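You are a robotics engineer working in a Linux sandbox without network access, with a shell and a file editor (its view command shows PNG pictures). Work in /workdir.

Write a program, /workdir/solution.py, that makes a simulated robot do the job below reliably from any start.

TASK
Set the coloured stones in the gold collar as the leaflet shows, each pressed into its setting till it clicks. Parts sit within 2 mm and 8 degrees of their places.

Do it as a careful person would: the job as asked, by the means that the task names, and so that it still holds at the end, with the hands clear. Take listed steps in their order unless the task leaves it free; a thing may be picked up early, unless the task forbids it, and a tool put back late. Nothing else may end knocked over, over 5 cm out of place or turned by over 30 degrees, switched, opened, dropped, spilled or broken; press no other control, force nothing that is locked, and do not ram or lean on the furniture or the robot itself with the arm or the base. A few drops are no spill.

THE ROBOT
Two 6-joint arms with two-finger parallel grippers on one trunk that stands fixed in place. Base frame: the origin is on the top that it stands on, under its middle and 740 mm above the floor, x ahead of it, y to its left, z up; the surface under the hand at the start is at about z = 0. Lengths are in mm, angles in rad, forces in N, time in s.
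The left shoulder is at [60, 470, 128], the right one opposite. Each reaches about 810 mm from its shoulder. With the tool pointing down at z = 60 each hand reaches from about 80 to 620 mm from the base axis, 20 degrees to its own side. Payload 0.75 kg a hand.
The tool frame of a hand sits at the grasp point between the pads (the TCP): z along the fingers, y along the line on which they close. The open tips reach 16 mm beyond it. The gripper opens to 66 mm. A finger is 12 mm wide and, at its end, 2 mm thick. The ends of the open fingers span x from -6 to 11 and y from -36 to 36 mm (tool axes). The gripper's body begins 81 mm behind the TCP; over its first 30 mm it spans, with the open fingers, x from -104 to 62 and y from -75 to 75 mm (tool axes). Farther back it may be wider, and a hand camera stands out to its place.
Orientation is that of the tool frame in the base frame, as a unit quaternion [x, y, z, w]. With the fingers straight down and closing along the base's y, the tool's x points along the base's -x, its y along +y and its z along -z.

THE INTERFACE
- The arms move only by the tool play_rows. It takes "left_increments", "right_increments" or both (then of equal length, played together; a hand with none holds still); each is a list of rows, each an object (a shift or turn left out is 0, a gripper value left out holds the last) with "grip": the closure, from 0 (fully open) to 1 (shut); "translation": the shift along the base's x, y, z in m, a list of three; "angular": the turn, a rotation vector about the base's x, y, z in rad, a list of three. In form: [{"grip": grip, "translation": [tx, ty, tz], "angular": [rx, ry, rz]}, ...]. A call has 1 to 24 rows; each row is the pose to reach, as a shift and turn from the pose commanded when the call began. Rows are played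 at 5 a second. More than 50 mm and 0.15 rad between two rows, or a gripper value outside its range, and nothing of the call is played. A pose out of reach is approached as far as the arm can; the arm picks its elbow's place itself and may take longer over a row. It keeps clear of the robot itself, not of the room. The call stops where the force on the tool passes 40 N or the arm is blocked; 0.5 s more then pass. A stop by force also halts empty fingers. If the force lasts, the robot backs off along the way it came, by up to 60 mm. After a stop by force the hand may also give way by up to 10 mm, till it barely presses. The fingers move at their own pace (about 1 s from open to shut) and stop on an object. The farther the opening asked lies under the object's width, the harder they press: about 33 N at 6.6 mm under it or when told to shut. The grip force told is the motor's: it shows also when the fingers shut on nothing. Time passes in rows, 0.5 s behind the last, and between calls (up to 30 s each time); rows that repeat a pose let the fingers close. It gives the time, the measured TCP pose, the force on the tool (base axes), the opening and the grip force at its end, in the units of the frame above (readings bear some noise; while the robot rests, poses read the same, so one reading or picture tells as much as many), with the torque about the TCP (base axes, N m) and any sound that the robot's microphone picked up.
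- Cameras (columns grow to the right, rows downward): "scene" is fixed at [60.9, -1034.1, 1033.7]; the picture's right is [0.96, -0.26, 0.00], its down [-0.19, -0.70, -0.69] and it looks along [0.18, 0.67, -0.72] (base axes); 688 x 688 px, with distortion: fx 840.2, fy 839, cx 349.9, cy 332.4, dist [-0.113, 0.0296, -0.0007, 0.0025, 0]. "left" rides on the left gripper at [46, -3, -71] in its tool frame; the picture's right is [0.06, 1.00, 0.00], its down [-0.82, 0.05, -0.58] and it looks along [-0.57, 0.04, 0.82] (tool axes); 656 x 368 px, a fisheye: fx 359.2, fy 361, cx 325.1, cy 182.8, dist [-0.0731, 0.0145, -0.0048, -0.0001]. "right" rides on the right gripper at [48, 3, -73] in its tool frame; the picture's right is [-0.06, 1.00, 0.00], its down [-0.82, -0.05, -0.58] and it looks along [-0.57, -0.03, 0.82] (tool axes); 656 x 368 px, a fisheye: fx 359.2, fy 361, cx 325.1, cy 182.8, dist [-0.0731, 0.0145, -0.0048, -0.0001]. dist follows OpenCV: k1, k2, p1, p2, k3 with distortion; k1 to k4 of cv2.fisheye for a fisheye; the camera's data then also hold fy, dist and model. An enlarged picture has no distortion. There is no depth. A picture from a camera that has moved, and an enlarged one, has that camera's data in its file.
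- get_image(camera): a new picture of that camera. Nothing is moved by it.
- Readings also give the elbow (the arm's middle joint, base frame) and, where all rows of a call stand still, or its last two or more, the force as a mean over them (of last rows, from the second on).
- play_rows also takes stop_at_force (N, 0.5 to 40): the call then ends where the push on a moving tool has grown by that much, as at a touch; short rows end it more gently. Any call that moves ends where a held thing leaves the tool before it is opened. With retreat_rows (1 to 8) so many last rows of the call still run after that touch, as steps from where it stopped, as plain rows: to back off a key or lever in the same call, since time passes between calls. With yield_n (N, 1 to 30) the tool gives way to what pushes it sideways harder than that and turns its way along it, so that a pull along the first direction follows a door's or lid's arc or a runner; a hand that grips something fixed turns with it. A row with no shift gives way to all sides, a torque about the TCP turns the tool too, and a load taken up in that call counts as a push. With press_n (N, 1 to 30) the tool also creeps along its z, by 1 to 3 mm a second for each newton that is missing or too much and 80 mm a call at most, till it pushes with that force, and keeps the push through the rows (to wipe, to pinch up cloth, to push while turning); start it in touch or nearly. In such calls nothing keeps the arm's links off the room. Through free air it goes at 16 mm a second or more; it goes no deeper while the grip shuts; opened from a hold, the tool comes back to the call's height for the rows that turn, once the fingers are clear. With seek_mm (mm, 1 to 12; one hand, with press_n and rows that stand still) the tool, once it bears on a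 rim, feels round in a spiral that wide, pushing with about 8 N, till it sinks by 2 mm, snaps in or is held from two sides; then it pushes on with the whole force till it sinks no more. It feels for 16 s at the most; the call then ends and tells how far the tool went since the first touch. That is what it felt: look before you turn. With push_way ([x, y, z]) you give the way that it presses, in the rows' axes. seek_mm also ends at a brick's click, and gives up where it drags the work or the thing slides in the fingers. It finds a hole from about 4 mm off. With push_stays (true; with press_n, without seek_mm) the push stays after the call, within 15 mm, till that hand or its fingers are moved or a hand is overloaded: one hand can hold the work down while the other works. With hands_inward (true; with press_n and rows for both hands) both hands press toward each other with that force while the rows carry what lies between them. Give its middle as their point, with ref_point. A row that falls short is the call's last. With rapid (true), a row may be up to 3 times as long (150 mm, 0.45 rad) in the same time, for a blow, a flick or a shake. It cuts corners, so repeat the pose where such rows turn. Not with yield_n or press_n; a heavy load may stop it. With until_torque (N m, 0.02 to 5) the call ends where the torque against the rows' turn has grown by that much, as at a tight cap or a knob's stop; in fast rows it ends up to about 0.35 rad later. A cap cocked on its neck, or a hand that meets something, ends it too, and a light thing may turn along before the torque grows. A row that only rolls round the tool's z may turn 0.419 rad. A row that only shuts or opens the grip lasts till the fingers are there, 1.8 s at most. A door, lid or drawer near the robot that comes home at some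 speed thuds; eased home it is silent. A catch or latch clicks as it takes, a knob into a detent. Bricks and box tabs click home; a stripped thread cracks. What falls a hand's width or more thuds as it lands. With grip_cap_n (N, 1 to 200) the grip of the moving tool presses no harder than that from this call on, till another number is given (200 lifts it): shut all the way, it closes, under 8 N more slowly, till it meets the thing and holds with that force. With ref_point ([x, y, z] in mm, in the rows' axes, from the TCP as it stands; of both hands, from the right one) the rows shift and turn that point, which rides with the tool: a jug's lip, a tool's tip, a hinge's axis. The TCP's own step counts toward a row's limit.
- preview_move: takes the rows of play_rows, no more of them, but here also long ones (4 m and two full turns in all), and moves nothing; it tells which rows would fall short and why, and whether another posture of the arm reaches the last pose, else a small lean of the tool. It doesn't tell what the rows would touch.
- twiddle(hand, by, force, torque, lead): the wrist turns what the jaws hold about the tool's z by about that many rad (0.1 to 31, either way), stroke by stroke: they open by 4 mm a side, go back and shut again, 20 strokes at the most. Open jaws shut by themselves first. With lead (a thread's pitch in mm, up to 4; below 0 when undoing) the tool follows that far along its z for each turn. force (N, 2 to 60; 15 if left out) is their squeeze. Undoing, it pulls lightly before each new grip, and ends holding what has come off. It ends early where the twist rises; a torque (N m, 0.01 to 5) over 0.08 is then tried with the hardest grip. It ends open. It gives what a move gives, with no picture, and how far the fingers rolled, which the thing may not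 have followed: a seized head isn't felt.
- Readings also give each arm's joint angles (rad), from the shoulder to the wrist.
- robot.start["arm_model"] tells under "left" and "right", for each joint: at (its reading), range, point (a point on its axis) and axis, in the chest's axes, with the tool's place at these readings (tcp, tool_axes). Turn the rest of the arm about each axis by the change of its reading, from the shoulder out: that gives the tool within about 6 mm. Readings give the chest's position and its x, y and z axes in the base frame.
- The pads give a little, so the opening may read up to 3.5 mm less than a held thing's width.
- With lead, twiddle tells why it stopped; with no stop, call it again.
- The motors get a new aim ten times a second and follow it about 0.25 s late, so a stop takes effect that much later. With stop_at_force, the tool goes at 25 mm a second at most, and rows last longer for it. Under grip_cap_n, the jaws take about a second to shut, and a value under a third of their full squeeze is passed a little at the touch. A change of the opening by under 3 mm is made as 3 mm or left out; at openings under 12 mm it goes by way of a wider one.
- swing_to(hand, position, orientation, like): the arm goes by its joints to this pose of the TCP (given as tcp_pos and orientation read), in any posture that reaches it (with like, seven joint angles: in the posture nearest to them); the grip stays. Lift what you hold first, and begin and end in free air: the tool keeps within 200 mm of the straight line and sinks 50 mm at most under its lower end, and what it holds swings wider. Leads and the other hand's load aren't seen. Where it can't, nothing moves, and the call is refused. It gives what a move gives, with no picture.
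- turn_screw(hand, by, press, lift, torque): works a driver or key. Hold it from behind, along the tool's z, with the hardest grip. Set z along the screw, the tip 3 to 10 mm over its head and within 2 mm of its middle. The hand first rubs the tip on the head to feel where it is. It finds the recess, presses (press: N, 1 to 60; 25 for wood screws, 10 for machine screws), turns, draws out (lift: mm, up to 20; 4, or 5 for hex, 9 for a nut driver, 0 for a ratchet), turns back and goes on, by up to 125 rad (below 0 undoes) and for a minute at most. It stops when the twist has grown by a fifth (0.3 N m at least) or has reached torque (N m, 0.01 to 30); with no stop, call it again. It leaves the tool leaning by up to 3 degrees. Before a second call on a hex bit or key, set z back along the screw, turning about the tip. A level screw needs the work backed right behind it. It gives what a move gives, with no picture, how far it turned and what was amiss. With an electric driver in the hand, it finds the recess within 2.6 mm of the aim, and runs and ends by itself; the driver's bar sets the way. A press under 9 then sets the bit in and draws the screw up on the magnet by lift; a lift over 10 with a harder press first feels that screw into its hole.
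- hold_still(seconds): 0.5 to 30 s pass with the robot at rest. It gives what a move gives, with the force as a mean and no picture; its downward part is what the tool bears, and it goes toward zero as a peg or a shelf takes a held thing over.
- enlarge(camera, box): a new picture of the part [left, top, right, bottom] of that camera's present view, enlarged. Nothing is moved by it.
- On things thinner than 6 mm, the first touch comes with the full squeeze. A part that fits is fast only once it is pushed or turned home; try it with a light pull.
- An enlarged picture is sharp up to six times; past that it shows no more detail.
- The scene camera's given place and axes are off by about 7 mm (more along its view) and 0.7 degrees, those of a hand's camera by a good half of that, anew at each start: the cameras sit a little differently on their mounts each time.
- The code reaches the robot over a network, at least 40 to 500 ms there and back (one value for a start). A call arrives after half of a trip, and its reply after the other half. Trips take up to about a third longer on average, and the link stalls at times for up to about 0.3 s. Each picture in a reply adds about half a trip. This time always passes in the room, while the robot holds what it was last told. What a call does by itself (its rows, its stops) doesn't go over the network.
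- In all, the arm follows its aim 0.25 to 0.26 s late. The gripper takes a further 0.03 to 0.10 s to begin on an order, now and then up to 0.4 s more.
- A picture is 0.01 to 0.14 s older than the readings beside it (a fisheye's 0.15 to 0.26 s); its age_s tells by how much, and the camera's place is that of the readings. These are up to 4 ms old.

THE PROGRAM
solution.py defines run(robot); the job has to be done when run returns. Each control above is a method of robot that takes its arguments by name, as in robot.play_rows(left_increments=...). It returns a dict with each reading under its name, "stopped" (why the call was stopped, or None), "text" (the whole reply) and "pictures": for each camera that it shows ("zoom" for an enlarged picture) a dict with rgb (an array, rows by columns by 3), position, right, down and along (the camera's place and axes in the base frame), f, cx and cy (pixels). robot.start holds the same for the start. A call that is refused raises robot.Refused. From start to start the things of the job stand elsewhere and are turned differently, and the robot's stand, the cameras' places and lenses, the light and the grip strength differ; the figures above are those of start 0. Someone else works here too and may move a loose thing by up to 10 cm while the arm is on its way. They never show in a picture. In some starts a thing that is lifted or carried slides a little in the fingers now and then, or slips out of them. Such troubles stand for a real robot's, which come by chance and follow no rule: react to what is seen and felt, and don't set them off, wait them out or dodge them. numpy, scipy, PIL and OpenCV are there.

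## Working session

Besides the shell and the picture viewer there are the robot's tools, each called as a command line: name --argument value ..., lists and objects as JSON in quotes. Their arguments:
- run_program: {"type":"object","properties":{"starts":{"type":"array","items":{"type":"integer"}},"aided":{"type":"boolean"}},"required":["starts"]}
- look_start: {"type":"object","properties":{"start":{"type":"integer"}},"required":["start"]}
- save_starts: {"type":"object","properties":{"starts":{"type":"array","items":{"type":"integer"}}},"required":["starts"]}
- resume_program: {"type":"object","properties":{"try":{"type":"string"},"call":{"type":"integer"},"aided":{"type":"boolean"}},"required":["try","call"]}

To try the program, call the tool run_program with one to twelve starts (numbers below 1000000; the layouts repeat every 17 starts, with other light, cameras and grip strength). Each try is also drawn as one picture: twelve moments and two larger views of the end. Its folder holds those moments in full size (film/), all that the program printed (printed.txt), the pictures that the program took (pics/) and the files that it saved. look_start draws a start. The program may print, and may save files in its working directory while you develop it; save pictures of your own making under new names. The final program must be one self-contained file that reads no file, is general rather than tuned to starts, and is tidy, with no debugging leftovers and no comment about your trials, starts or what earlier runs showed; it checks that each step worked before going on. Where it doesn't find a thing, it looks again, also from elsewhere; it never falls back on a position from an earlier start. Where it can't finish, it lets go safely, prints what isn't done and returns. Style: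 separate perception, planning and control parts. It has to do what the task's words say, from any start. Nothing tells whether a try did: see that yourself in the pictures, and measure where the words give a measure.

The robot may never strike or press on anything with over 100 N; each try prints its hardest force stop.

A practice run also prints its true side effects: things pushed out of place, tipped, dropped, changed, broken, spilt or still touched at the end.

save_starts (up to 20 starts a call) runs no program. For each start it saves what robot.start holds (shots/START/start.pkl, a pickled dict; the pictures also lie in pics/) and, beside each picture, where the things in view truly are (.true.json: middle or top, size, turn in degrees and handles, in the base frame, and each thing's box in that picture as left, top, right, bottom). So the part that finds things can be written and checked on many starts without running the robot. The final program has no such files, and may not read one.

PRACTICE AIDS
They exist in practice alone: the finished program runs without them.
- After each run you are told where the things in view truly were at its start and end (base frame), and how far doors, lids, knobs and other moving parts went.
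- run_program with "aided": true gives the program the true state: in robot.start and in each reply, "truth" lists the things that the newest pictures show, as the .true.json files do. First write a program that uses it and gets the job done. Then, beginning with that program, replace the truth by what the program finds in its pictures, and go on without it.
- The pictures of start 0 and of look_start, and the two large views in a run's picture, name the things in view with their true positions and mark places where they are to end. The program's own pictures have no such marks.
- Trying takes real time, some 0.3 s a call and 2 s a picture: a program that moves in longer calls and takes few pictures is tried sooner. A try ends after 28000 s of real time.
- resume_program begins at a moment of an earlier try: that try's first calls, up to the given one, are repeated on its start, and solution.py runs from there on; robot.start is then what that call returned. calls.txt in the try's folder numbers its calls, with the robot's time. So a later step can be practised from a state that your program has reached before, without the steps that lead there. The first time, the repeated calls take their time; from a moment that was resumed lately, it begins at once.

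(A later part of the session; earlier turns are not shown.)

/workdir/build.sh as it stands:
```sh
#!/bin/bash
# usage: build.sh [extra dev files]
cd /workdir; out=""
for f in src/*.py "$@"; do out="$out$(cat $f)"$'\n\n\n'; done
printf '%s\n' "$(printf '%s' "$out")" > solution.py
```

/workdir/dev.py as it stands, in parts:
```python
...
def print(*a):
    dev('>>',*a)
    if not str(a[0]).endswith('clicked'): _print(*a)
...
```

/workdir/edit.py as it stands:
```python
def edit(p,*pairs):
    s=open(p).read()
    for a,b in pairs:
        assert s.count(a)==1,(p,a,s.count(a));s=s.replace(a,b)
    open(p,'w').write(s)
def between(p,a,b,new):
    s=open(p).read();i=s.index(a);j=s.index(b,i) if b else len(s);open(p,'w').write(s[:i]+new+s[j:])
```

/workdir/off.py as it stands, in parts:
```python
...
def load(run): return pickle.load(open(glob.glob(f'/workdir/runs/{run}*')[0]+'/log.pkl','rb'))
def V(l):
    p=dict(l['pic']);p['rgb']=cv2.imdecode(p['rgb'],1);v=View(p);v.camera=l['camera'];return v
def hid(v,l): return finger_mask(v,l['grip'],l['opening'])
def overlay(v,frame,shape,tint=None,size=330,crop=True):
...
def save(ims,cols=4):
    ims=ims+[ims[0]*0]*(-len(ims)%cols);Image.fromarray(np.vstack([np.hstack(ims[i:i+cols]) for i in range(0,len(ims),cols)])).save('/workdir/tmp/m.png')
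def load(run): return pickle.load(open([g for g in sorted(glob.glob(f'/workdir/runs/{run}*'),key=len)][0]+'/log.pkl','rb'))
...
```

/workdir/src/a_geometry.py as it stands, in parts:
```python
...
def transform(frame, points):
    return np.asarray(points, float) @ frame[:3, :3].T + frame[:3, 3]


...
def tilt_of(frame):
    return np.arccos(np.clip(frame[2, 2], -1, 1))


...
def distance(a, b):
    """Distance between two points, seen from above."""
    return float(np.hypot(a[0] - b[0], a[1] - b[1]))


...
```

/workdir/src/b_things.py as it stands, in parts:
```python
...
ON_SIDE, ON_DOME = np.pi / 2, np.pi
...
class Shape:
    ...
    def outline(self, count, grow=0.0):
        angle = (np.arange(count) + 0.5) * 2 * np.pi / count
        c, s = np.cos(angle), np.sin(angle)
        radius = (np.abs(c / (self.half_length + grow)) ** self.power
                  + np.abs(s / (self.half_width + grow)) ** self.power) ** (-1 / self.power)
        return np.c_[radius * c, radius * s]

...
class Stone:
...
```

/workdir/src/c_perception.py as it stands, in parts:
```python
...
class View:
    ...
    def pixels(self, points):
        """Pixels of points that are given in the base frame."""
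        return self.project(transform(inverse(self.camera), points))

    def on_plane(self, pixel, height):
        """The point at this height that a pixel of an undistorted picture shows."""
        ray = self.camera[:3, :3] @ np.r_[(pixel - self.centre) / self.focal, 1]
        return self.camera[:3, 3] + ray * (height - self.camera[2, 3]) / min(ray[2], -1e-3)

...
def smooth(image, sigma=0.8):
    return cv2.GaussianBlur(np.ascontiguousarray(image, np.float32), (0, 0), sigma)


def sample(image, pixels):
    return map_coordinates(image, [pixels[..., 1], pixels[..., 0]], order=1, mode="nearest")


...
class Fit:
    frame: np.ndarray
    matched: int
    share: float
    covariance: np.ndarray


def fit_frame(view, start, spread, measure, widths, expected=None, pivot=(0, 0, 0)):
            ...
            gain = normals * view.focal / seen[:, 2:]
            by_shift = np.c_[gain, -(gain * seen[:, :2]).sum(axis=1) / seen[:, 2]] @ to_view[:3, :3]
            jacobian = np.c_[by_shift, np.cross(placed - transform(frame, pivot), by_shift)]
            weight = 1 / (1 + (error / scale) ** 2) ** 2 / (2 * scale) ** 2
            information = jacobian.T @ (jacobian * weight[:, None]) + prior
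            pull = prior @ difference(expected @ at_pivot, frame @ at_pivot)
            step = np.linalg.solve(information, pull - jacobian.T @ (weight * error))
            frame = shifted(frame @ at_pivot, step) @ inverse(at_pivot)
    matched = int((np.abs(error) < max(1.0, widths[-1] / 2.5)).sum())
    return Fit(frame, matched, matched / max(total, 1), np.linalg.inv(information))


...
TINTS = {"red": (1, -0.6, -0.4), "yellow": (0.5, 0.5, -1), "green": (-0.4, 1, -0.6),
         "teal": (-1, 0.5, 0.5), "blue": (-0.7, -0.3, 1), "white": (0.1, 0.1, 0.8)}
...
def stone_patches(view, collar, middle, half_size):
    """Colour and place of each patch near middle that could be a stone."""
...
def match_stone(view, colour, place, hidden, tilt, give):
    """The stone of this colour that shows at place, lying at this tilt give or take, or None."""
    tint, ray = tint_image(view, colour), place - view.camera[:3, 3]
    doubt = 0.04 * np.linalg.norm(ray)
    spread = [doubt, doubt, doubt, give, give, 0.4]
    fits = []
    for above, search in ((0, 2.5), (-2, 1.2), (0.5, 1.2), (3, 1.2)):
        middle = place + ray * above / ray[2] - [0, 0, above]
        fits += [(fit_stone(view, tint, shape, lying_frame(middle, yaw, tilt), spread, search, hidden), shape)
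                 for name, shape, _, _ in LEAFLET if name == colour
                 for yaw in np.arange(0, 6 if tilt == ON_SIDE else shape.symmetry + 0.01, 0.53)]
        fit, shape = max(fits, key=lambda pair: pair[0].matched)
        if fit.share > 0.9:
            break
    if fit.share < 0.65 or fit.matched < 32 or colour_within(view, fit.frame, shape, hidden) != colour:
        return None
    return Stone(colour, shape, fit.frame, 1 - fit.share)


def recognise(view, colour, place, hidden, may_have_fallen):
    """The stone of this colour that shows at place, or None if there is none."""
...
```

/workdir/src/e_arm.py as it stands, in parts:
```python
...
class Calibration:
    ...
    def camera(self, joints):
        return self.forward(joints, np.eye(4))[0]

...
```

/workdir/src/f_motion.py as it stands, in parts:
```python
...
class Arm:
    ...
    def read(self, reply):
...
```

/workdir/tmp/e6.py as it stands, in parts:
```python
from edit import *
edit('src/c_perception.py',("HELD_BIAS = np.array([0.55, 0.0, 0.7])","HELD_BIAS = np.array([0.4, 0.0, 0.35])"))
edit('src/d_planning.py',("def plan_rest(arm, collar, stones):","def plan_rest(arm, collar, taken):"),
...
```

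View /workdir/tmp/m.png

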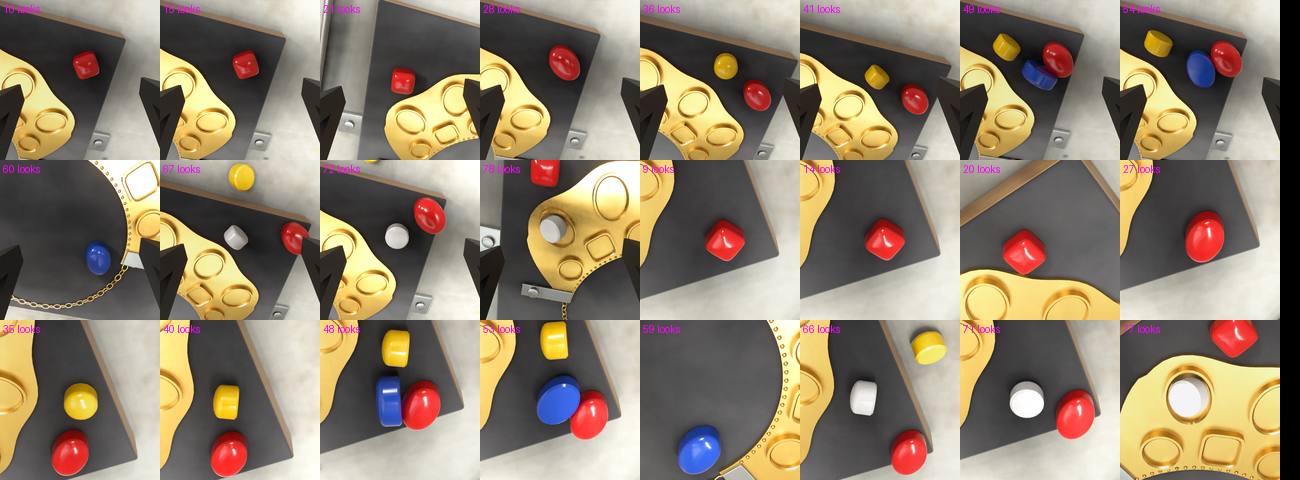

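```bash
cd /workdir && ./build.sh && cat > tmp/t35.py <<'E'
exec(open('/workdir/off.py').read())
def stats(v,st,h):
    rings=np.vstack([s*st.shape.outline(48) for s in np.linspace(.15,.75,7)])
    px=v.pixels(transform(st.frame,np.c_[rings,np.full(len(rings),11.5)]));px=px[sample(h,px)==0]
    val=sample(smooth(v.rgb.sum(axis=2),1.5),px);lo,m,hi=np.percentile(val,[5,50,95]);return (hi-lo)/m,m/3
R=[];ims=[]
for run in sys.argv[1:]:
    L=load(run)[0]
    for i,l in enumerate(L):
        if l['tag'] not in('sight_stone','looks','run','survey'): continue
        v=V(l)
        if v.model: continue
        h=hid(v,l);mid=v.on_plane(v.size/2,20)
        for c,q in stone_patches(v,l['collar'],mid,50):
            st=recognise(v,c,q,h,False)
            if not st: continue
            s=stats(v,st,h);T=[t for t in l['truth'] if t['name']==str(st)];t=min(T,key=lambda t:distance(t['centre'],st.place),default=None)
            tilt=t['tilt'] if t and distance(t['centre'],st.place)<45 else -1
            R.append((run,i,str(st),tilt,round(s[0],3),round(s[1]),round(st.misfit,2)))
            if s[0]<.06 or tilt>100: print(R[-1]);ims.append(overlay(v,st.frame,st.shape,size=140))
for c in TINTS: print(c,np.percentile([r[4] for r in R if r[2].startswith(c) and r[3]==0],[0,2,10,50]))
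save(ims[:45],9)
E
python tmp/t35.py 021_start4 024_start4 026_start11 026_start4 023_start103 023_start214 023_start436 023_start547 023_start658 023_start769 023_start880 022_start0 022_start16
```

```text
('026_start11', 67, 'yellow round stone', 146, np.float64(0.295), 160, 0.33)
('026_start11', 69, 'yellow round stone', 146, np.float64(0.153), 196, 0.33)
('026_start11', 70, 'white round stone', 180, np.float64(0.007), 255, 0.02)
('026_start11', 71, 'white round stone', 180, np.float64(0.03), 254, 0.02)
('026_start11', 72, 'white round stone', 180, np.float64(0.13), 207, 0.0)
('026_start11', 73, 'white round stone', 180, np.float64(0.282), 178, 0.28)
('026_start11', 74, 'white round stone', 180, np.float64(0.087), 214, 0.0)
('026_start11', 75, 'white round stone', 180, np.float64(0.21), 193, 0.28)
('026_start4', 75, 'white round stone', -1, np.float64(0.037), 243, 0.0)
('026_start4', 83, 'white round stone', -1, np.float64(0.018), 253, 0.0)
('026_start4', 84, 'white round stone', -1, np.float64(0.007), 254, 0.02)
('026_start4', 87, 'white round stone', -1, np.float64(0.032), 200, 0.0)
('023_start880', 4, 'white round stone', 0, np.float64(0.04), 255, 0.0)
('023_start880', 4, 'white round stone', 0, np.float64(0.04), 255, 0.0)
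('023_start880', 12, 'white round stone', 0, np.float64(0.023), 254, 0.0)
('022_start16', 4, 'white round stone', 0, np.float64(0.056), 236, 0.0)
red [0.2  0.23 0.33 0.71]
yellow [0.15 0.19 0.26 0.45]
green [0.2  0.22 0.53 1.04]
teal [0.1  0.18 0.25 0.72]
blue [0.15 0.18 0.31 0.61]
white [0.02 0.04 0.08 0.21]
```

View /workdir/tmp/m.png

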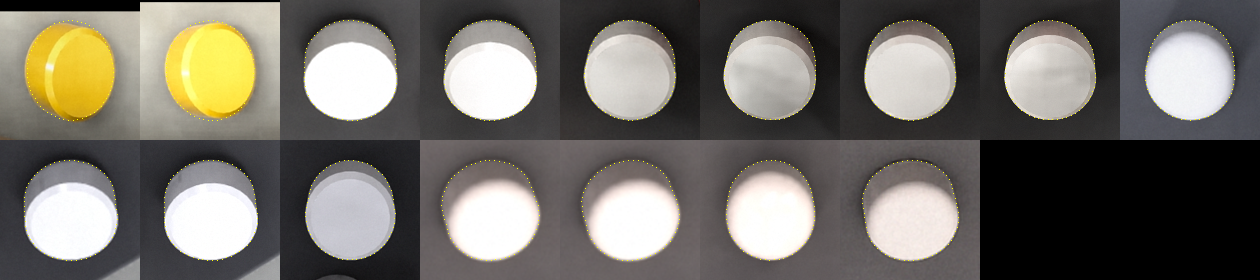

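```bash
cd /workdir && cat > tmp/e8.py <<'E'
from edit import *
edit('src/c_perception.py',("    share: float\n    covariance: np.ndarray\n","    share: float\n    misfit: float\n"),
('''    matched = int((np.abs(error) < max(1.0, widths[-1] / 2.5)).sum())
    return Fit(frame, matched, matched / max(total, 1), np.linalg.inv(information))
''','''    closeness = 1 - np.abs(error) / max(1.0, widths[-1] / 2.5)
    matched = int((closeness > 0).sum())
    return Fit(frame, matched, matched / max(total, 1), 1 - closeness.clip(0).sum() / max(total, 1))
'''),
("return Stone(colour, shape, fit.frame, 1 - fit.share)","return Stone(colour, shape, fit.frame, fit.misfit)"),
("fit, shape = max(fits, key=lambda pair: pair[0].matched)","fit, shape = max(fits, key=lambda pair: pair[0].matched - pair[0].misfit)"))
E
grep -n covariance src/c_perception.py src/g_job.py; PYTHONPATH=. python tmp/e8.py && ./build.sh && cat > tmp/t36.py <<'E'
exec(open('/workdir/off.py').read())
R=[]
for run in sys.argv[1:]:
    L=load(run)[0]
    for i,l in enumerate(L):
        if l['tag'] not in('sight_stone','looks','run'): continue
        v=V(l)
        if v.model: continue
        h=hid(v,l);mid=v.on_plane(v.size/2,20)
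        for c,q in stone_patches(v,l['collar'],mid,25):
            S=[match_stone(v,c,q,h,*w) for w in((0,.004),(ON_SIDE,.004),(ON_DOME,.004),(0,.2),(ON_DOME,.2))]
            if not any(S): continue
            st=min([s for s in S if s],key=lambda s:s.misfit);T=[t for t in l['truth'] if t['name']==str(st)];t=min(T,key=lambda t:distance(t['centre'],st.place),default=None)
            tilt=t['tilt'] if t and distance(t['centre'],st.place)<45 else -1
            M=[round(s.misfit,2) if s else 9 for s in S];pm=v.focal[0]/np.linalg.norm(st.place-v.camera[:3,3])
            R.append((run,i,str(st),tilt,round(pm,1),M,[round(np.degrees(tilt_of(s.frame))) for s in S[3:] if s]))
            if tilt>0 or M[0]>min(M[1:3])-.03: print(R[-1])
print(len(R))
E
time python tmp/t36.py 021_start4 026_start11 023_start103 023_start880 | sed 's/np.float64//g' | cut -c1-150
```

```text
src/c_perception.py:99:    covariance: np.ndarray
('021_start4', 6, 'red square stone', 0, (7.2), [(0.11), (0.47), (0.13), (0.1), (0.12)], [1, 179])
('021_start4', 12, 'yellow round stone', 0, (5.9), [(0.11), 9, (0.11), (0.1), (0.1)], [1, 179])
('021_start4', 18, 'white round stone', 0, (6.0), [(0.08), 9, (0.09), (0.07), (0.08)], [1, 179])
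('021_start4', 21, 'white round stone', 0, (5.9), [(0.1), 9, (0.09), (0.1), (0.07)], [1, 179])
('021_start4', 29, 'red square stone', 0, (5.3), [9, 9, 9, (0.45), 9], [3])
('026_start11', 10, 'red square stone', 0, (5.7), [(0.12), 9, (0.12), (0.09), (0.12)], [1, 179])
('026_start11', 12, 'red square stone', 0, (6.4), [(0.1), 9, (0.11), (0.08), (0.1)], [2, 180])
('026_start11', 15, 'red square stone', 0, (5.7), [(0.12), 9, (0.1), (0.08), (0.1)], [1, 180])
('026_start11', 16, 'red square stone', 0, (13.6), [(0.23), 9, (0.23), (0.22), (0.22)], [0, 180])
('026_start11', 28, 'red oval stone', 0, (5.6), [(0.08), 9, (0.09), (0.06), (0.08)], [1, 179])
('026_start11', 29, 'red oval stone', 0, (13.2), [(0.19), 9, (0.18), (0.18), (0.17)], [0, 179])
('026_start11', 31, 'yellow round stone', 0, (5.7), [(0.08), 9, (0.08), (0.08), (0.1)], [0, 180])
('026_start11', 33, 'yellow round stone', 0, (5.8), [(0.08), 9, (0.09), (0.07), (0.08)], [1, 179])
('026_start11', 34, 'red oval stone', 0, (6.0), [(0.46), 9, (0.31), (0.36), (0.31)], [5, 180])
('026_start11', 35, 'red oval stone', 0, (7.7), [9, 9, (0.33), 9, (0.29)], [180])
('026_start11', 36, 'yellow round stone', 0, (5.7), [(0.09), 9, (0.1), (0.08), (0.09)], [1, 179])
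('026_start11', 38, 'yellow round stone', 0, (5.6), [(0.08), 9, (0.09), (0.07), (0.09)], [1, 179])
('026_start11', 39, 'red oval stone', 0, (6.0), [(0.37), 9, (0.26), (0.42), (0.24)], [2, 179])
('026_start11', 39, 'yellow round stone', 90, (6.4), [9, (0.23), 9, 9, 9], [])
('026_start11', 40, 'red oval stone', 0, (7.6), [9, 9, (0.36), 9, (0.35)], [178])
('026_start11', 40, 'yellow round stone', 90, (8.4), [9, (0.26), 9, 9, 9], [])
('026_start11', 41, 'yellow round stone', 90, (5.6), [9, (0.11), 9, 9, 9], [])
('026_start11', 42, 'yellow round stone', 90, (13.6), [9, (0.2), 9, 9, 9], [])
('026_start11', 43, 'yellow round stone', 90, (5.4), [9, (0.09), 9, 9, 9], [])
('026_start11', 47, 'blue oval stone', 90, (6.7), [9, (0.38), 9, 9, 9], [])
('026_start11', 49, 'red oval stone', 0, (5.5), [(0.24), 9, (0.24), (0.24), (0.25)], [1, 179])
('026_start11', 49, 'blue oval stone', 90, (5.6), [9, (0.47), 9, 9, 9], [])
('026_start11', 51, 'blue oval stone', 90, (6.0), [9, (0.4), 9, 9, 9], [])
('026_start11', 52, 'blue oval stone', -1, (6.4), [(0.24), 9, (0.14), (0.23), (0.14)], [1, 180])
('026_start11', 53, 'blue oval stone', -1, (8.4), [(0.29), 9, (0.17), (0.29), (0.17)], [1, 180])
('026_start11', 54, 'red oval stone', -1, (5.7), [(0.23), 9, (0.24), (0.22), (0.23)], [1, 180])
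('026_start11', 54, 'blue oval stone', -1, (5.8), [(0.26), 9, (0.23), (0.21), (0.21)], [3, 179])
('026_start11', 55, 'blue oval stone', -1, (13.5), [(0.32), 9, (0.24), (0.26), (0.23)], [1, 179])
('026_start11', 56, 'blue oval stone', -1, (7.2), [(0.23), 9, (0.17), (0.2), (0.17)], [3, 179])
('026_start11', 57, 'blue oval stone', -1, (16.5), [(0.37), 9, (0.18), (0.28), (0.18)], [3, 180])
('026_start11', 57, 'blue oval stone', -1, (16.5), [(0.37), 9, (0.18), (0.28), (0.18)], [3, 180])
('026_start11', 62, 'white round stone', 0, (5.8), [(0.11), 9, (0.07), (0.08), (0.06)], [1, 179])
('026_start11', 64, 'white round stone', 0, (5.7), [(0.12), 9, (0.08), (0.11), (0.09)], [2, 179])
('026_start11', 65, 'white round stone', 90, (6.5), [9, (0.23), 9, 9, 9], [])
('026_start11', 66, 'white round stone', 90, (8.4), [9, (0.27), 9, 9, 9], [])
('026_start11', 67, 'white round stone', 90, (5.6), [9, (0.13), 9, 9, 9], [])
('026_start11', 68, 'white round stone', 90, (13.6), [9, (0.2), 9, 9, 9], [])
('026_start11', 69, 'white round stone', 90, (5.4), [9, (0.1), 9, 9, 9], [])
('026_start11', 69, 'white round stone', 90, (5.4), [9, (0.1), 9, 9, 9], [])
('026_start11', 70, 'white round stone', 180, (6.5), [(0.24), 9, (0.13), (0.22), (0.13)], [1, 180])
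('026_start11', 71, 'white round stone', 180, (8.4), [(0.29), 9, (0.15), (0.29), (0.13)], [1, 179])
('026_start11', 72, 'red oval stone', 0, (5.8), [(0.12), 9, (0.12), (0.11), (0.11)], [2, 179])
('026_start11', 72, 'white round stone', 180, (5.6), [(0.4), 9, (0.12), (0.24), (0.12)], [3, 179])
('026_start11', 73, 'red oval stone', 0, (13.7), [(0.15), 9, (0.1), (0.1), (0.09)], [1, 179])
('026_start11', 73, 'white round stone', 180, (13.4), [(0.62), 9, (0.22), (0.28), (0.21)], [4, 179])
('026_start11', 74, 'red oval stone', 0, (6.9), [(0.2), 9, (0.19), (0.19), (0.16)], [1, 178])
('026_start11', 74, 'white round stone', 180, (6.6), [(0.26), 9, (0.11), (0.49), (0.11)], [2, 180])
('026_start11', 75, 'white round stone', 180, (16.1), [(0.68), 9, (0.18), (0.31), (0.19)], [4, 180])
('026_start11', 80, 'white round stone', 0, (5.8), [(0.12), 9, (0.07), (0.1), (0.07)], [1, 180])
('026_start11', 82, 'white round stone', 0, (5.7), [(0.1), 9, (0.09), (0.1), (0.08)], [1, 179])
('023_start103', 5, 'white round stone', 0, (6.6), [(0.09), 9, (0.1), (0.09), (0.07)], [0, 179])
('023_start103', 12, 'white round stone', 0, (6.2), [(0.09), 9, (0.08), (0.09), (0.1)], [1, 179])
('023_start103', 58, 'red square stone', 0, (6.1), [(0.1), (0.46), (0.11), (0.09), (0.09)], [1, 179])
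('023_start103', 65, 'blue oval stone', 0, (6.2), [(0.18), 9, (0.2), (0.17), (0.2)], [1, 179])
('023_start103', 83, 'blue oval stone', 0, (6.4), [(0.1), 9, (0.1), (0.08), (0.1)], [1, 179])
('023_start103', 92, 'teal oval stone', 0, (5.9), [(0.08), 9, (0.1), (0.07), (0.1)], [0, 179])
('023_start103', 108, 'red oval stone', 0, (5.9), [(0.13), 9, (0.15), (0.13), (0.15)], [0, 179])
('023_start880', 5, 'white round stone', 0, (6.6), [(0.11), 9, (0.09), (0.09), (0.07)], [1, 179])
('023_start880', 12, 'white round stone', 0, (6.2), [(0.09), 9, (0.09), (0.08), (0.08)], [0, 180])
('023_start880', 99, 'red oval stone', 0, (7.3), [(0.16), 9, (0.17), (0.14), (0.17)], [1, 179])
186
real	3m14.068s
user	3m13.601s
sys	0m1.012s
```

```bash
cd /workdir; ls; wc -l src/*.py; cat build.sh
```

```text
bak
build.sh
camlib.py
dev.py
dev.txt
drop.py
edit.py
ex1.py
ex10.py
ex11.py
ex2.py
ex3.py
ex4.py
ex5.py
ex6.py
ex7.py
ex8.py
ex9.py
exj.py
exlib.py
kin.py
mont.py
off.py
pics
runs
sheet.py
shots
solution.py
src
start0
tmp
tumble.py
   12 src/0_head.py
   95 src/a_geometry.py
  150 src/b_things.py
  458 src/c_perception.py
  113 src/d_planning.py
  149 src/e_arm.py
  183 src/f_motion.py
  363 src/g_job.py
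 1523 total
#!/bin/bash
# usage: build.sh [extra dev files]
cd /workdir; out=""
for f in src/*.py "$@"; do out="$out$(cat $f)"$'\n\n\n'; done
printf '%s\n' "$(printf '%s' "$out")" > solution.py
```

```bash
cd /workdir; ./build.sh; sed -n 1,420p solution.py
```

```text
"""Set the coloured stones in the gold collar, in the leaflet's order."""

from contextlib import contextmanager
from copy import copy
from dataclasses import dataclass
from functools import cached_property

import cv2
import numpy as np
from scipy.ndimage import map_coordinates
from scipy.optimize import least_squares
from scipy.spatial.transform import Rotation


# ---------------------------------------------------------------------------
# Geometry (mm, rad; poses are 4 x 4 matrices)
# ---------------------------------------------------------------------------

DOWN = np.diag([-1.0, 1.0, -1.0])


def rotation(vector):
    return cv2.Rodrigues(np.asarray(vector, float).reshape(3))[0]


def rotation_vector(matrix):
    return Rotation.from_matrix(matrix).as_rotvec()


def orthonormal(matrix):
    u, _, vt = np.linalg.svd(np.asarray(matrix, float))
    return u @ vt


def pose(position=(0, 0, 0), axes=None):
    result = np.eye(4)
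    result[:3, 3] = position
    if axes is not None:
        result[:3, :3] = axes
    return result


def level_pose(position, yaw):
    return pose(position, rotation([0, 0, yaw]))


def down_pose(position, yaw, lean=0.0):
    """Fingers down. At yaw 0 the hand's camera looks along the base's x; lean points them that way."""
    return pose(position, rotation([0, 0, yaw]) @ DOWN @ rotation([0, -lean, 0]))


def step_pose(step):
    return pose(step[:3], rotation(step[3:]))


def raised(frame, height):
    return pose([0, 0, height]) @ frame


def backed(frame, height):
    """The frame drawn back along its z till it is that much higher."""
    return frame @ pose([0, 0, height / frame[2, 2]])


def inverse(frame):
    return pose(-frame[:3, :3].T @ frame[:3, 3], frame[:3, :3].T)


def transform(frame, points):
    return np.asarray(points, float) @ frame[:3, :3].T + frame[:3, 3]


def difference(goal, frame):
    """Shift and turn, in base axes, that take frame to goal."""
    return np.r_[goal[:3, 3] - frame[:3, 3], rotation_vector(goal[:3, :3] @ frame[:3, :3].T)]


def shifted(frame, step):
    return pose(frame[:3, 3] + step[:3], rotation(step[3:]) @ frame[:3, :3])


def yaw_of(frame):
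    return np.arctan2(-frame[0, 1], frame[1, 1])


def tilt_of(frame):
    return np.arccos(np.clip(frame[2, 2], -1, 1))


def wrap(angle, period=2 * np.pi):
    return (angle + period / 2) % period - period / 2


def unit(vectors):
    return vectors / (np.linalg.norm(vectors, axis=-1, keepdims=True) + 1e-12)


def heading(angle):
    return np.array([np.cos(angle), np.sin(angle)])


def distance(a, b):
    """Distance between two points, seen from above."""
    return float(np.hypot(a[0] - b[0], a[1] - b[1]))


def around(place, radius):
    """Six points on a ball round a place."""
    return np.asarray(place) + radius * np.vstack([np.eye(3), -np.eye(3)])


# ---------------------------------------------------------------------------
# The things of the job
# ---------------------------------------------------------------------------

STONE_HEIGHT = 12.0
STONE_WALL = 7.9
STONE_CHAMFER = 0.9
BEZEL_HEIGHT = 4.0
NECK_RADIUS = 60.0
TRAY_FLOOR = 4.0
BOARD_TOP = 18.0
COLLAR_TOP = 21.0
BOARD_CORNERS = np.array([[-140.0, -125.0], [68.0, 125.0]])
BIB_MIDDLE = np.array([-85.0, 0.0, 0.0])
ON_SIDE, ON_DOME = np.pi / 2, np.pi


@dataclass(frozen=True)
class Shape:
    """A superellipse, long along its x; symmetry is the turn that maps it onto itself."""
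    name: str
    half_length: float
    half_width: float
    power: float
    symmetry: float

    def outline(self, count, grow=0.0):
        angle = (np.arange(count) + 0.5) * 2 * np.pi / count
        c, s = np.cos(angle), np.sin(angle)
        radius = (np.abs(c / (self.half_length + grow)) ** self.power
                  + np.abs(s / (self.half_width + grow)) ** self.power) ** (-1 / self.power)
        return np.c_[radius * c, radius * s]

    @cached_property
    def body(self):
        """Points on a stone of this shape: a chamfered foot at z = 0, a straight wall and a dome."""
        rings = [(self.outline(72, -STONE_CHAMFER), 0.0), (self.outline(72), STONE_CHAMFER)]
        rings += [(np.cos(angle) * self.outline(72), STONE_WALL + (STONE_HEIGHT - STONE_WALL) * np.sin(angle))
                  for angle in np.radians([0, 12, 25, 40, 55, 70, 85])]
        return np.vstack([np.c_[ring, np.full(72, z)] for ring, z in rings])


ROUND = Shape("round", 8.13, 8.13, 2.0, 0.0)
SQUARE = Shape("square", 7.95, 7.95, 4.6, np.pi / 2)
OVAL = Shape("oval", 12.65, 9.12, 2.0, np.pi)

# The leaflet's steps: colour, shape, distance from the neck's middle, angles from the bib's middle.
LEAFLET = (
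    ("white", ROUND, 75.0, (-66, 66)),
    ("green", SQUARE, 75.0, (-44, 44)),
    ("yellow", ROUND, 75.0, (-22, 22)),
    ("red", SQUARE, 75.0, (0,)),
    ("blue", OVAL, 104.0, (-55, 55)),
    ("teal", OVAL, 104.0, (-33, 33)),
    ("red", OVAL, 104.0, (-11, 11)),
)


def collar_point(radius, angle):
    """The collar's frame: origin in the neck's middle at plate height, the bib toward -x."""
    return np.stack([-radius * np.cos(angle), radius * np.sin(angle), 0 * angle], axis=-1)


def collar_radius(angle):
    """Distance of the plate's outer edge from the neck's middle."""
    degrees = np.abs(np.degrees(angle))
    scallops = 122 - 2 * np.cos(2 * np.pi * degrees / 22)
    taper = np.interp(degrees, [60, 66, 69, 72, 75, 78, 81, 90],
                      [121.7, 114.5, 109.46, 103.27, 96.7, 90.14, 83.94, 68])
    return np.where(degrees < 60, scallops, taper)


def floor_height(collar, place):
    """Height of what lies under a place: the collar's plate, its board or a tray."""
    local = transform(inverse(collar), [place[0], place[1], COLLAR_TOP])[:2]
    angle = np.arctan2(local[1], -local[0])
    if abs(angle) < np.pi / 2 and NECK_RADIUS < np.hypot(*local) < collar_radius(angle):
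        return COLLAR_TOP
    on_board = ((BOARD_CORNERS[0] < local) & (local < BOARD_CORNERS[1])).all()
    return BOARD_TOP if on_board else TRAY_FLOOR


def lying_frame(middle, yaw, tilt):
    """The frame of a stone that has rolled by tilt about its long axis."""
    return pose(middle, rotation([0, 0, yaw]) @ rotation([tilt, 0, 0])) @ pose([0, 0, -STONE_HEIGHT / 2])


@dataclass(eq=False)
class Stone:
    colour: str
    shape: Shape
    frame: np.ndarray
    misfit: float = 0.0

    @property
    def place(self):
        return transform(self.frame, [0, 0, STONE_HEIGHT / 2])

    @property
    def bottom(self):
        return transform(self.frame, self.shape.body)[:, 2].min()

    @property
    def upright(self):
        return self.frame[2, 2] > 0.6

    @property
    def kind(self):
        return self.colour, self.shape

    def at(self, frame):
        return Stone(self.colour, self.shape, frame)

    def frame_like(self, other):
        """Of the frames that describe this stone equally well, the one turned most like other."""
        between = inverse(self.frame) @ other
        turn = np.arctan2(between[1, 0] - between[0, 1], between[0, 0] + between[1, 1])
        if self.shape.symmetry:
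            turn -= wrap(turn, self.shape.symmetry)
        return self.frame @ level_pose((0, 0, 0), turn)

    def width(self, grip=np.eye(4)):
        """Its extent along the line on which the fingers close."""
        return np.ptp(transform(inverse(grip) @ self.frame, self.shape.body)[:, 1])

    def __str__(self):
        return f"{self.colour} {self.shape.name} stone"


@dataclass(eq=False)
class Setting:
    colour: str
    shape: Shape
    radius: float
    angle: float
    filled: bool = False
    clicked: bool = False
    misses: int = 0

    @property
    def kind(self):
        return self.colour, self.shape

    @property
    def local(self):
        """The seated stone's frame in the collar's frame."""
        return level_pose(collar_point(self.radius, np.float64(self.angle)), -self.angle)

    def __str__(self):
        return f"{self.colour} {self.shape.name} stone at {np.degrees(self.angle):+.0f} degrees"


# ---------------------------------------------------------------------------
# Perception
# ---------------------------------------------------------------------------

class View:
    """A picture with its lens. given is the camera's pose as the robot tells it."""

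    def __init__(self, picture):
        self.rgb = np.asarray(picture["rgb"])[..., :3].astype(np.float32)
        axes = np.array([picture["right"], picture["down"], picture["along"]]).T
        self.given = pose(picture["position"], orthonormal(axes))
        self.camera = self.given
        self.focal = np.array([picture["f"], picture.get("fy", picture["f"])], float)
        self.centre = np.array([picture["cx"], picture["cy"]], float) - 0.5
        self.size = np.array(self.rgb.shape[1::-1])
        self.model = picture.get("model")
        self.dist = np.asarray(picture.get("dist", []), float)

    def project(self, points):
        """Pixels of points that are given in the camera's frame."""
        flat = points[..., :2] / np.maximum(points[..., 2:], 1e-3)
        if self.model == "fisheye":
            radius = np.linalg.norm(flat, axis=-1, keepdims=True) + 1e-12
            angle = np.arctan(radius)
            bend = 1 + sum(k * angle ** (2 * i + 2) for i, k in enumerate(self.dist[:4]))
            flat = flat * angle * bend / radius
        elif self.dist.any():
            k1, k2, p1, p2, k3 = self.dist
            x, y = flat[..., 0], flat[..., 1]
            r2 = np.minimum(x * x + y * y, 1.5)
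            bend = 1 + k1 * r2 + k2 * r2 ** 2 + k3 * r2 ** 3
            flat = np.stack([x * bend + 2 * p1 * x * y + p2 * (r2 + 2 * x * x),
                             y * bend + p1 * (r2 + 2 * y * y) + 2 * p2 * x * y], axis=-1)
        return flat * self.focal + self.centre

    def pixels(self, points):
        """Pixels of points that are given in the base frame."""
        return self.project(transform(inverse(self.camera), points))

    def on_plane(self, pixel, height):
        """The point at this height that a pixel of an undistorted picture shows."""
        ray = self.camera[:3, :3] @ np.r_[(pixel - self.centre) / self.focal, 1]
        return self.camera[:3, 3] + ray * (height - self.camera[2, 3]) / min(ray[2], -1e-3)

    def shows(self, pixels, margin=3):
        return ((pixels > margin) & (pixels < self.size - 1 - margin)).all(axis=-1)

    def box_around(self, points):
        """A square part of the picture that holds these points, as far as it can."""
        pixels = self.pixels(points)
        low, high = pixels.min(axis=0), pixels.max(axis=0)
        side = int(np.clip((high - low).max(), self.size[0] / 6, self.size.min()))
        corner = np.clip((low + high - side) / 2, 0, self.size - side).astype(int)
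        return [int(value) for value in (*corner, *(corner + side))]

    def from_above(self, middle, half_size, height, step):
        """The plane at this height as a map (rows along x, columns along y), and its points."""
        span = np.arange(-half_size, half_size + step / 2, step)
        x, y = np.meshgrid(middle[0] + span, middle[1] + span, indexing="ij")
        points = np.stack([x, y, np.full_like(x, height)], axis=-1)
        pixels = np.clip(self.pixels(points), -10, 5000).astype(np.float32)
        return cv2.remap(self.rgb, pixels[..., 0], pixels[..., 1], cv2.INTER_LINEAR), points


def smooth(image, sigma=0.8):
    return cv2.GaussianBlur(np.ascontiguousarray(image, np.float32), (0, 0), sigma)


def sample(image, pixels):
    return map_coordinates(image, [pixels[..., 1], pixels[..., 0]], order=1, mode="nearest")


def image_normals(view, to_camera, points, tangents, outward):
    """Unit normals, in the picture, of edges with these tangents."""
    pixels = view.project(transform(to_camera, points))
    along = unit(view.project(transform(to_camera, points + 0.1 * tangents)) - pixels)
    normals = np.c_[-along[:, 1], along[:, 0]]
    beside = view.project(transform(to_camera, points + 0.1 * outward)) - pixels
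    return normals * np.sign((beside * normals).sum(axis=1, keepdims=True))


def falling_edges(image, pixels, normals, width, least):
    """Where the image falls most steeply along each normal, and whether that is a clear edge."""
    offsets = np.arange(-width - 1, width + 1.01, 0.5)
    profiles = sample(image, pixels[:, None] + normals[:, None] * offsets[None, :, None])
    slope = -2 * np.gradient(profiles, axis=1)
    peak = np.clip(slope.argmax(axis=1), 1, len(offsets) - 2)
    before, at, after = (slope[np.arange(len(peak)), peak + i] for i in (-1, 0, 1))
    offset = offsets[peak] + 0.25 * (before - after) / np.minimum(before - 2 * at + after, -1e-6)
    clear = (at > least) & (np.abs(offset) < width)
    return pixels + normals * np.where(clear, offset, 0)[:, None], clear


@dataclass
class Fit:
    frame: np.ndarray
    matched: int
    share: float
    misfit: float


def fit_frame(view, start, spread, measure, widths, expected=None, pivot=(0, 0, 0)):
    """Fit a thing's frame to its edges in a picture.

    measure(to_camera, width) gives points on the thing's edges, their normals in the picture, the
    pixels at which the edges were found and which of them are clear. spread tells how far the
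    frame may lie from expected: shifts of the pivot and turns about it, in base axes.
    """
    frame = start
    expected = start if expected is None else expected
    to_view = inverse(view.camera)
    at_pivot = pose(pivot)
    prior = np.diag(np.asarray(spread, float) ** -2.0)
    for width in widths:
        points, normals, found, clear = measure(to_view @ frame, width)
        total = len(points)
        points, normals, found = points[clear], normals[clear], found[clear]
        scale = max(width / 5, 0.5)
        for _ in range(5):
            placed = transform(frame, points)
            seen = transform(to_view, placed)
            error = ((view.project(seen) - found) * normals).sum(axis=1)
            gain = normals * view.focal / seen[:, 2:]
            by_shift = np.c_[gain, -(gain * seen[:, :2]).sum(axis=1) / seen[:, 2]] @ to_view[:3, :3]
            jacobian = np.c_[by_shift, np.cross(placed - transform(frame, pivot), by_shift)]
            weight = 1 / (1 + (error / scale) ** 2) ** 2 / (2 * scale) ** 2
            information = jacobian.T @ (jacobian * weight[:, None]) + prior
            pull = prior @ difference(expected @ at_pivot, frame @ at_pivot)
            step = np.linalg.solve(information, pull - jacobian.T @ (weight * error))
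            frame = shifted(frame @ at_pivot, step) @ inverse(at_pivot)
    closeness = 1 - np.abs(error) / max(1.0, widths[-1] / 2.5)
    matched = int((closeness > 0).sum())
    return Fit(frame, matched, matched / max(total, 1), 1 - closeness.clip(0).sum() / max(total, 1))


# --- Fingers (the grip frame has the tool's axes and lies midway between the fingers' ends) ---

TIP_IN_TOOL = np.array([9.0, 0.0, 16.0])


def finger_corners(opening, side, length):
    """Corners of a finger's outline as its hand's camera sees it, from the back round the end."""
    near = np.array([5.05, side * (opening + 0.25) / 2, 0])
    outer, far = near + [0, side * 1.45, 0], near - [10.1, 0, 0]
    return np.array([outer + length * np.array([0.203, side * 0.416, -1]), outer, near, far,
                     far + length * np.array([-0.173, 0, -1])])


def finger_mask(view, grip, opening):
    """The pixels that the fingers cover, with a margin."""
    mask = np.zeros(view.rgb.shape[:2], np.uint8)
    to_camera = inverse(view.camera) @ grip
    for side in (-1, 1):
        corners = finger_corners(opening, side, 60)
        closing = [corners[-1] + [0, side * 150, 0], corners[0] + [0, side * 150, 0]]
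        outline = view.project(transform(to_camera, np.vstack([corners, closing])))
        cv2.fillPoly(mask, [np.clip(outline, -20000, 20000).astype(np.int32)], 1)
```

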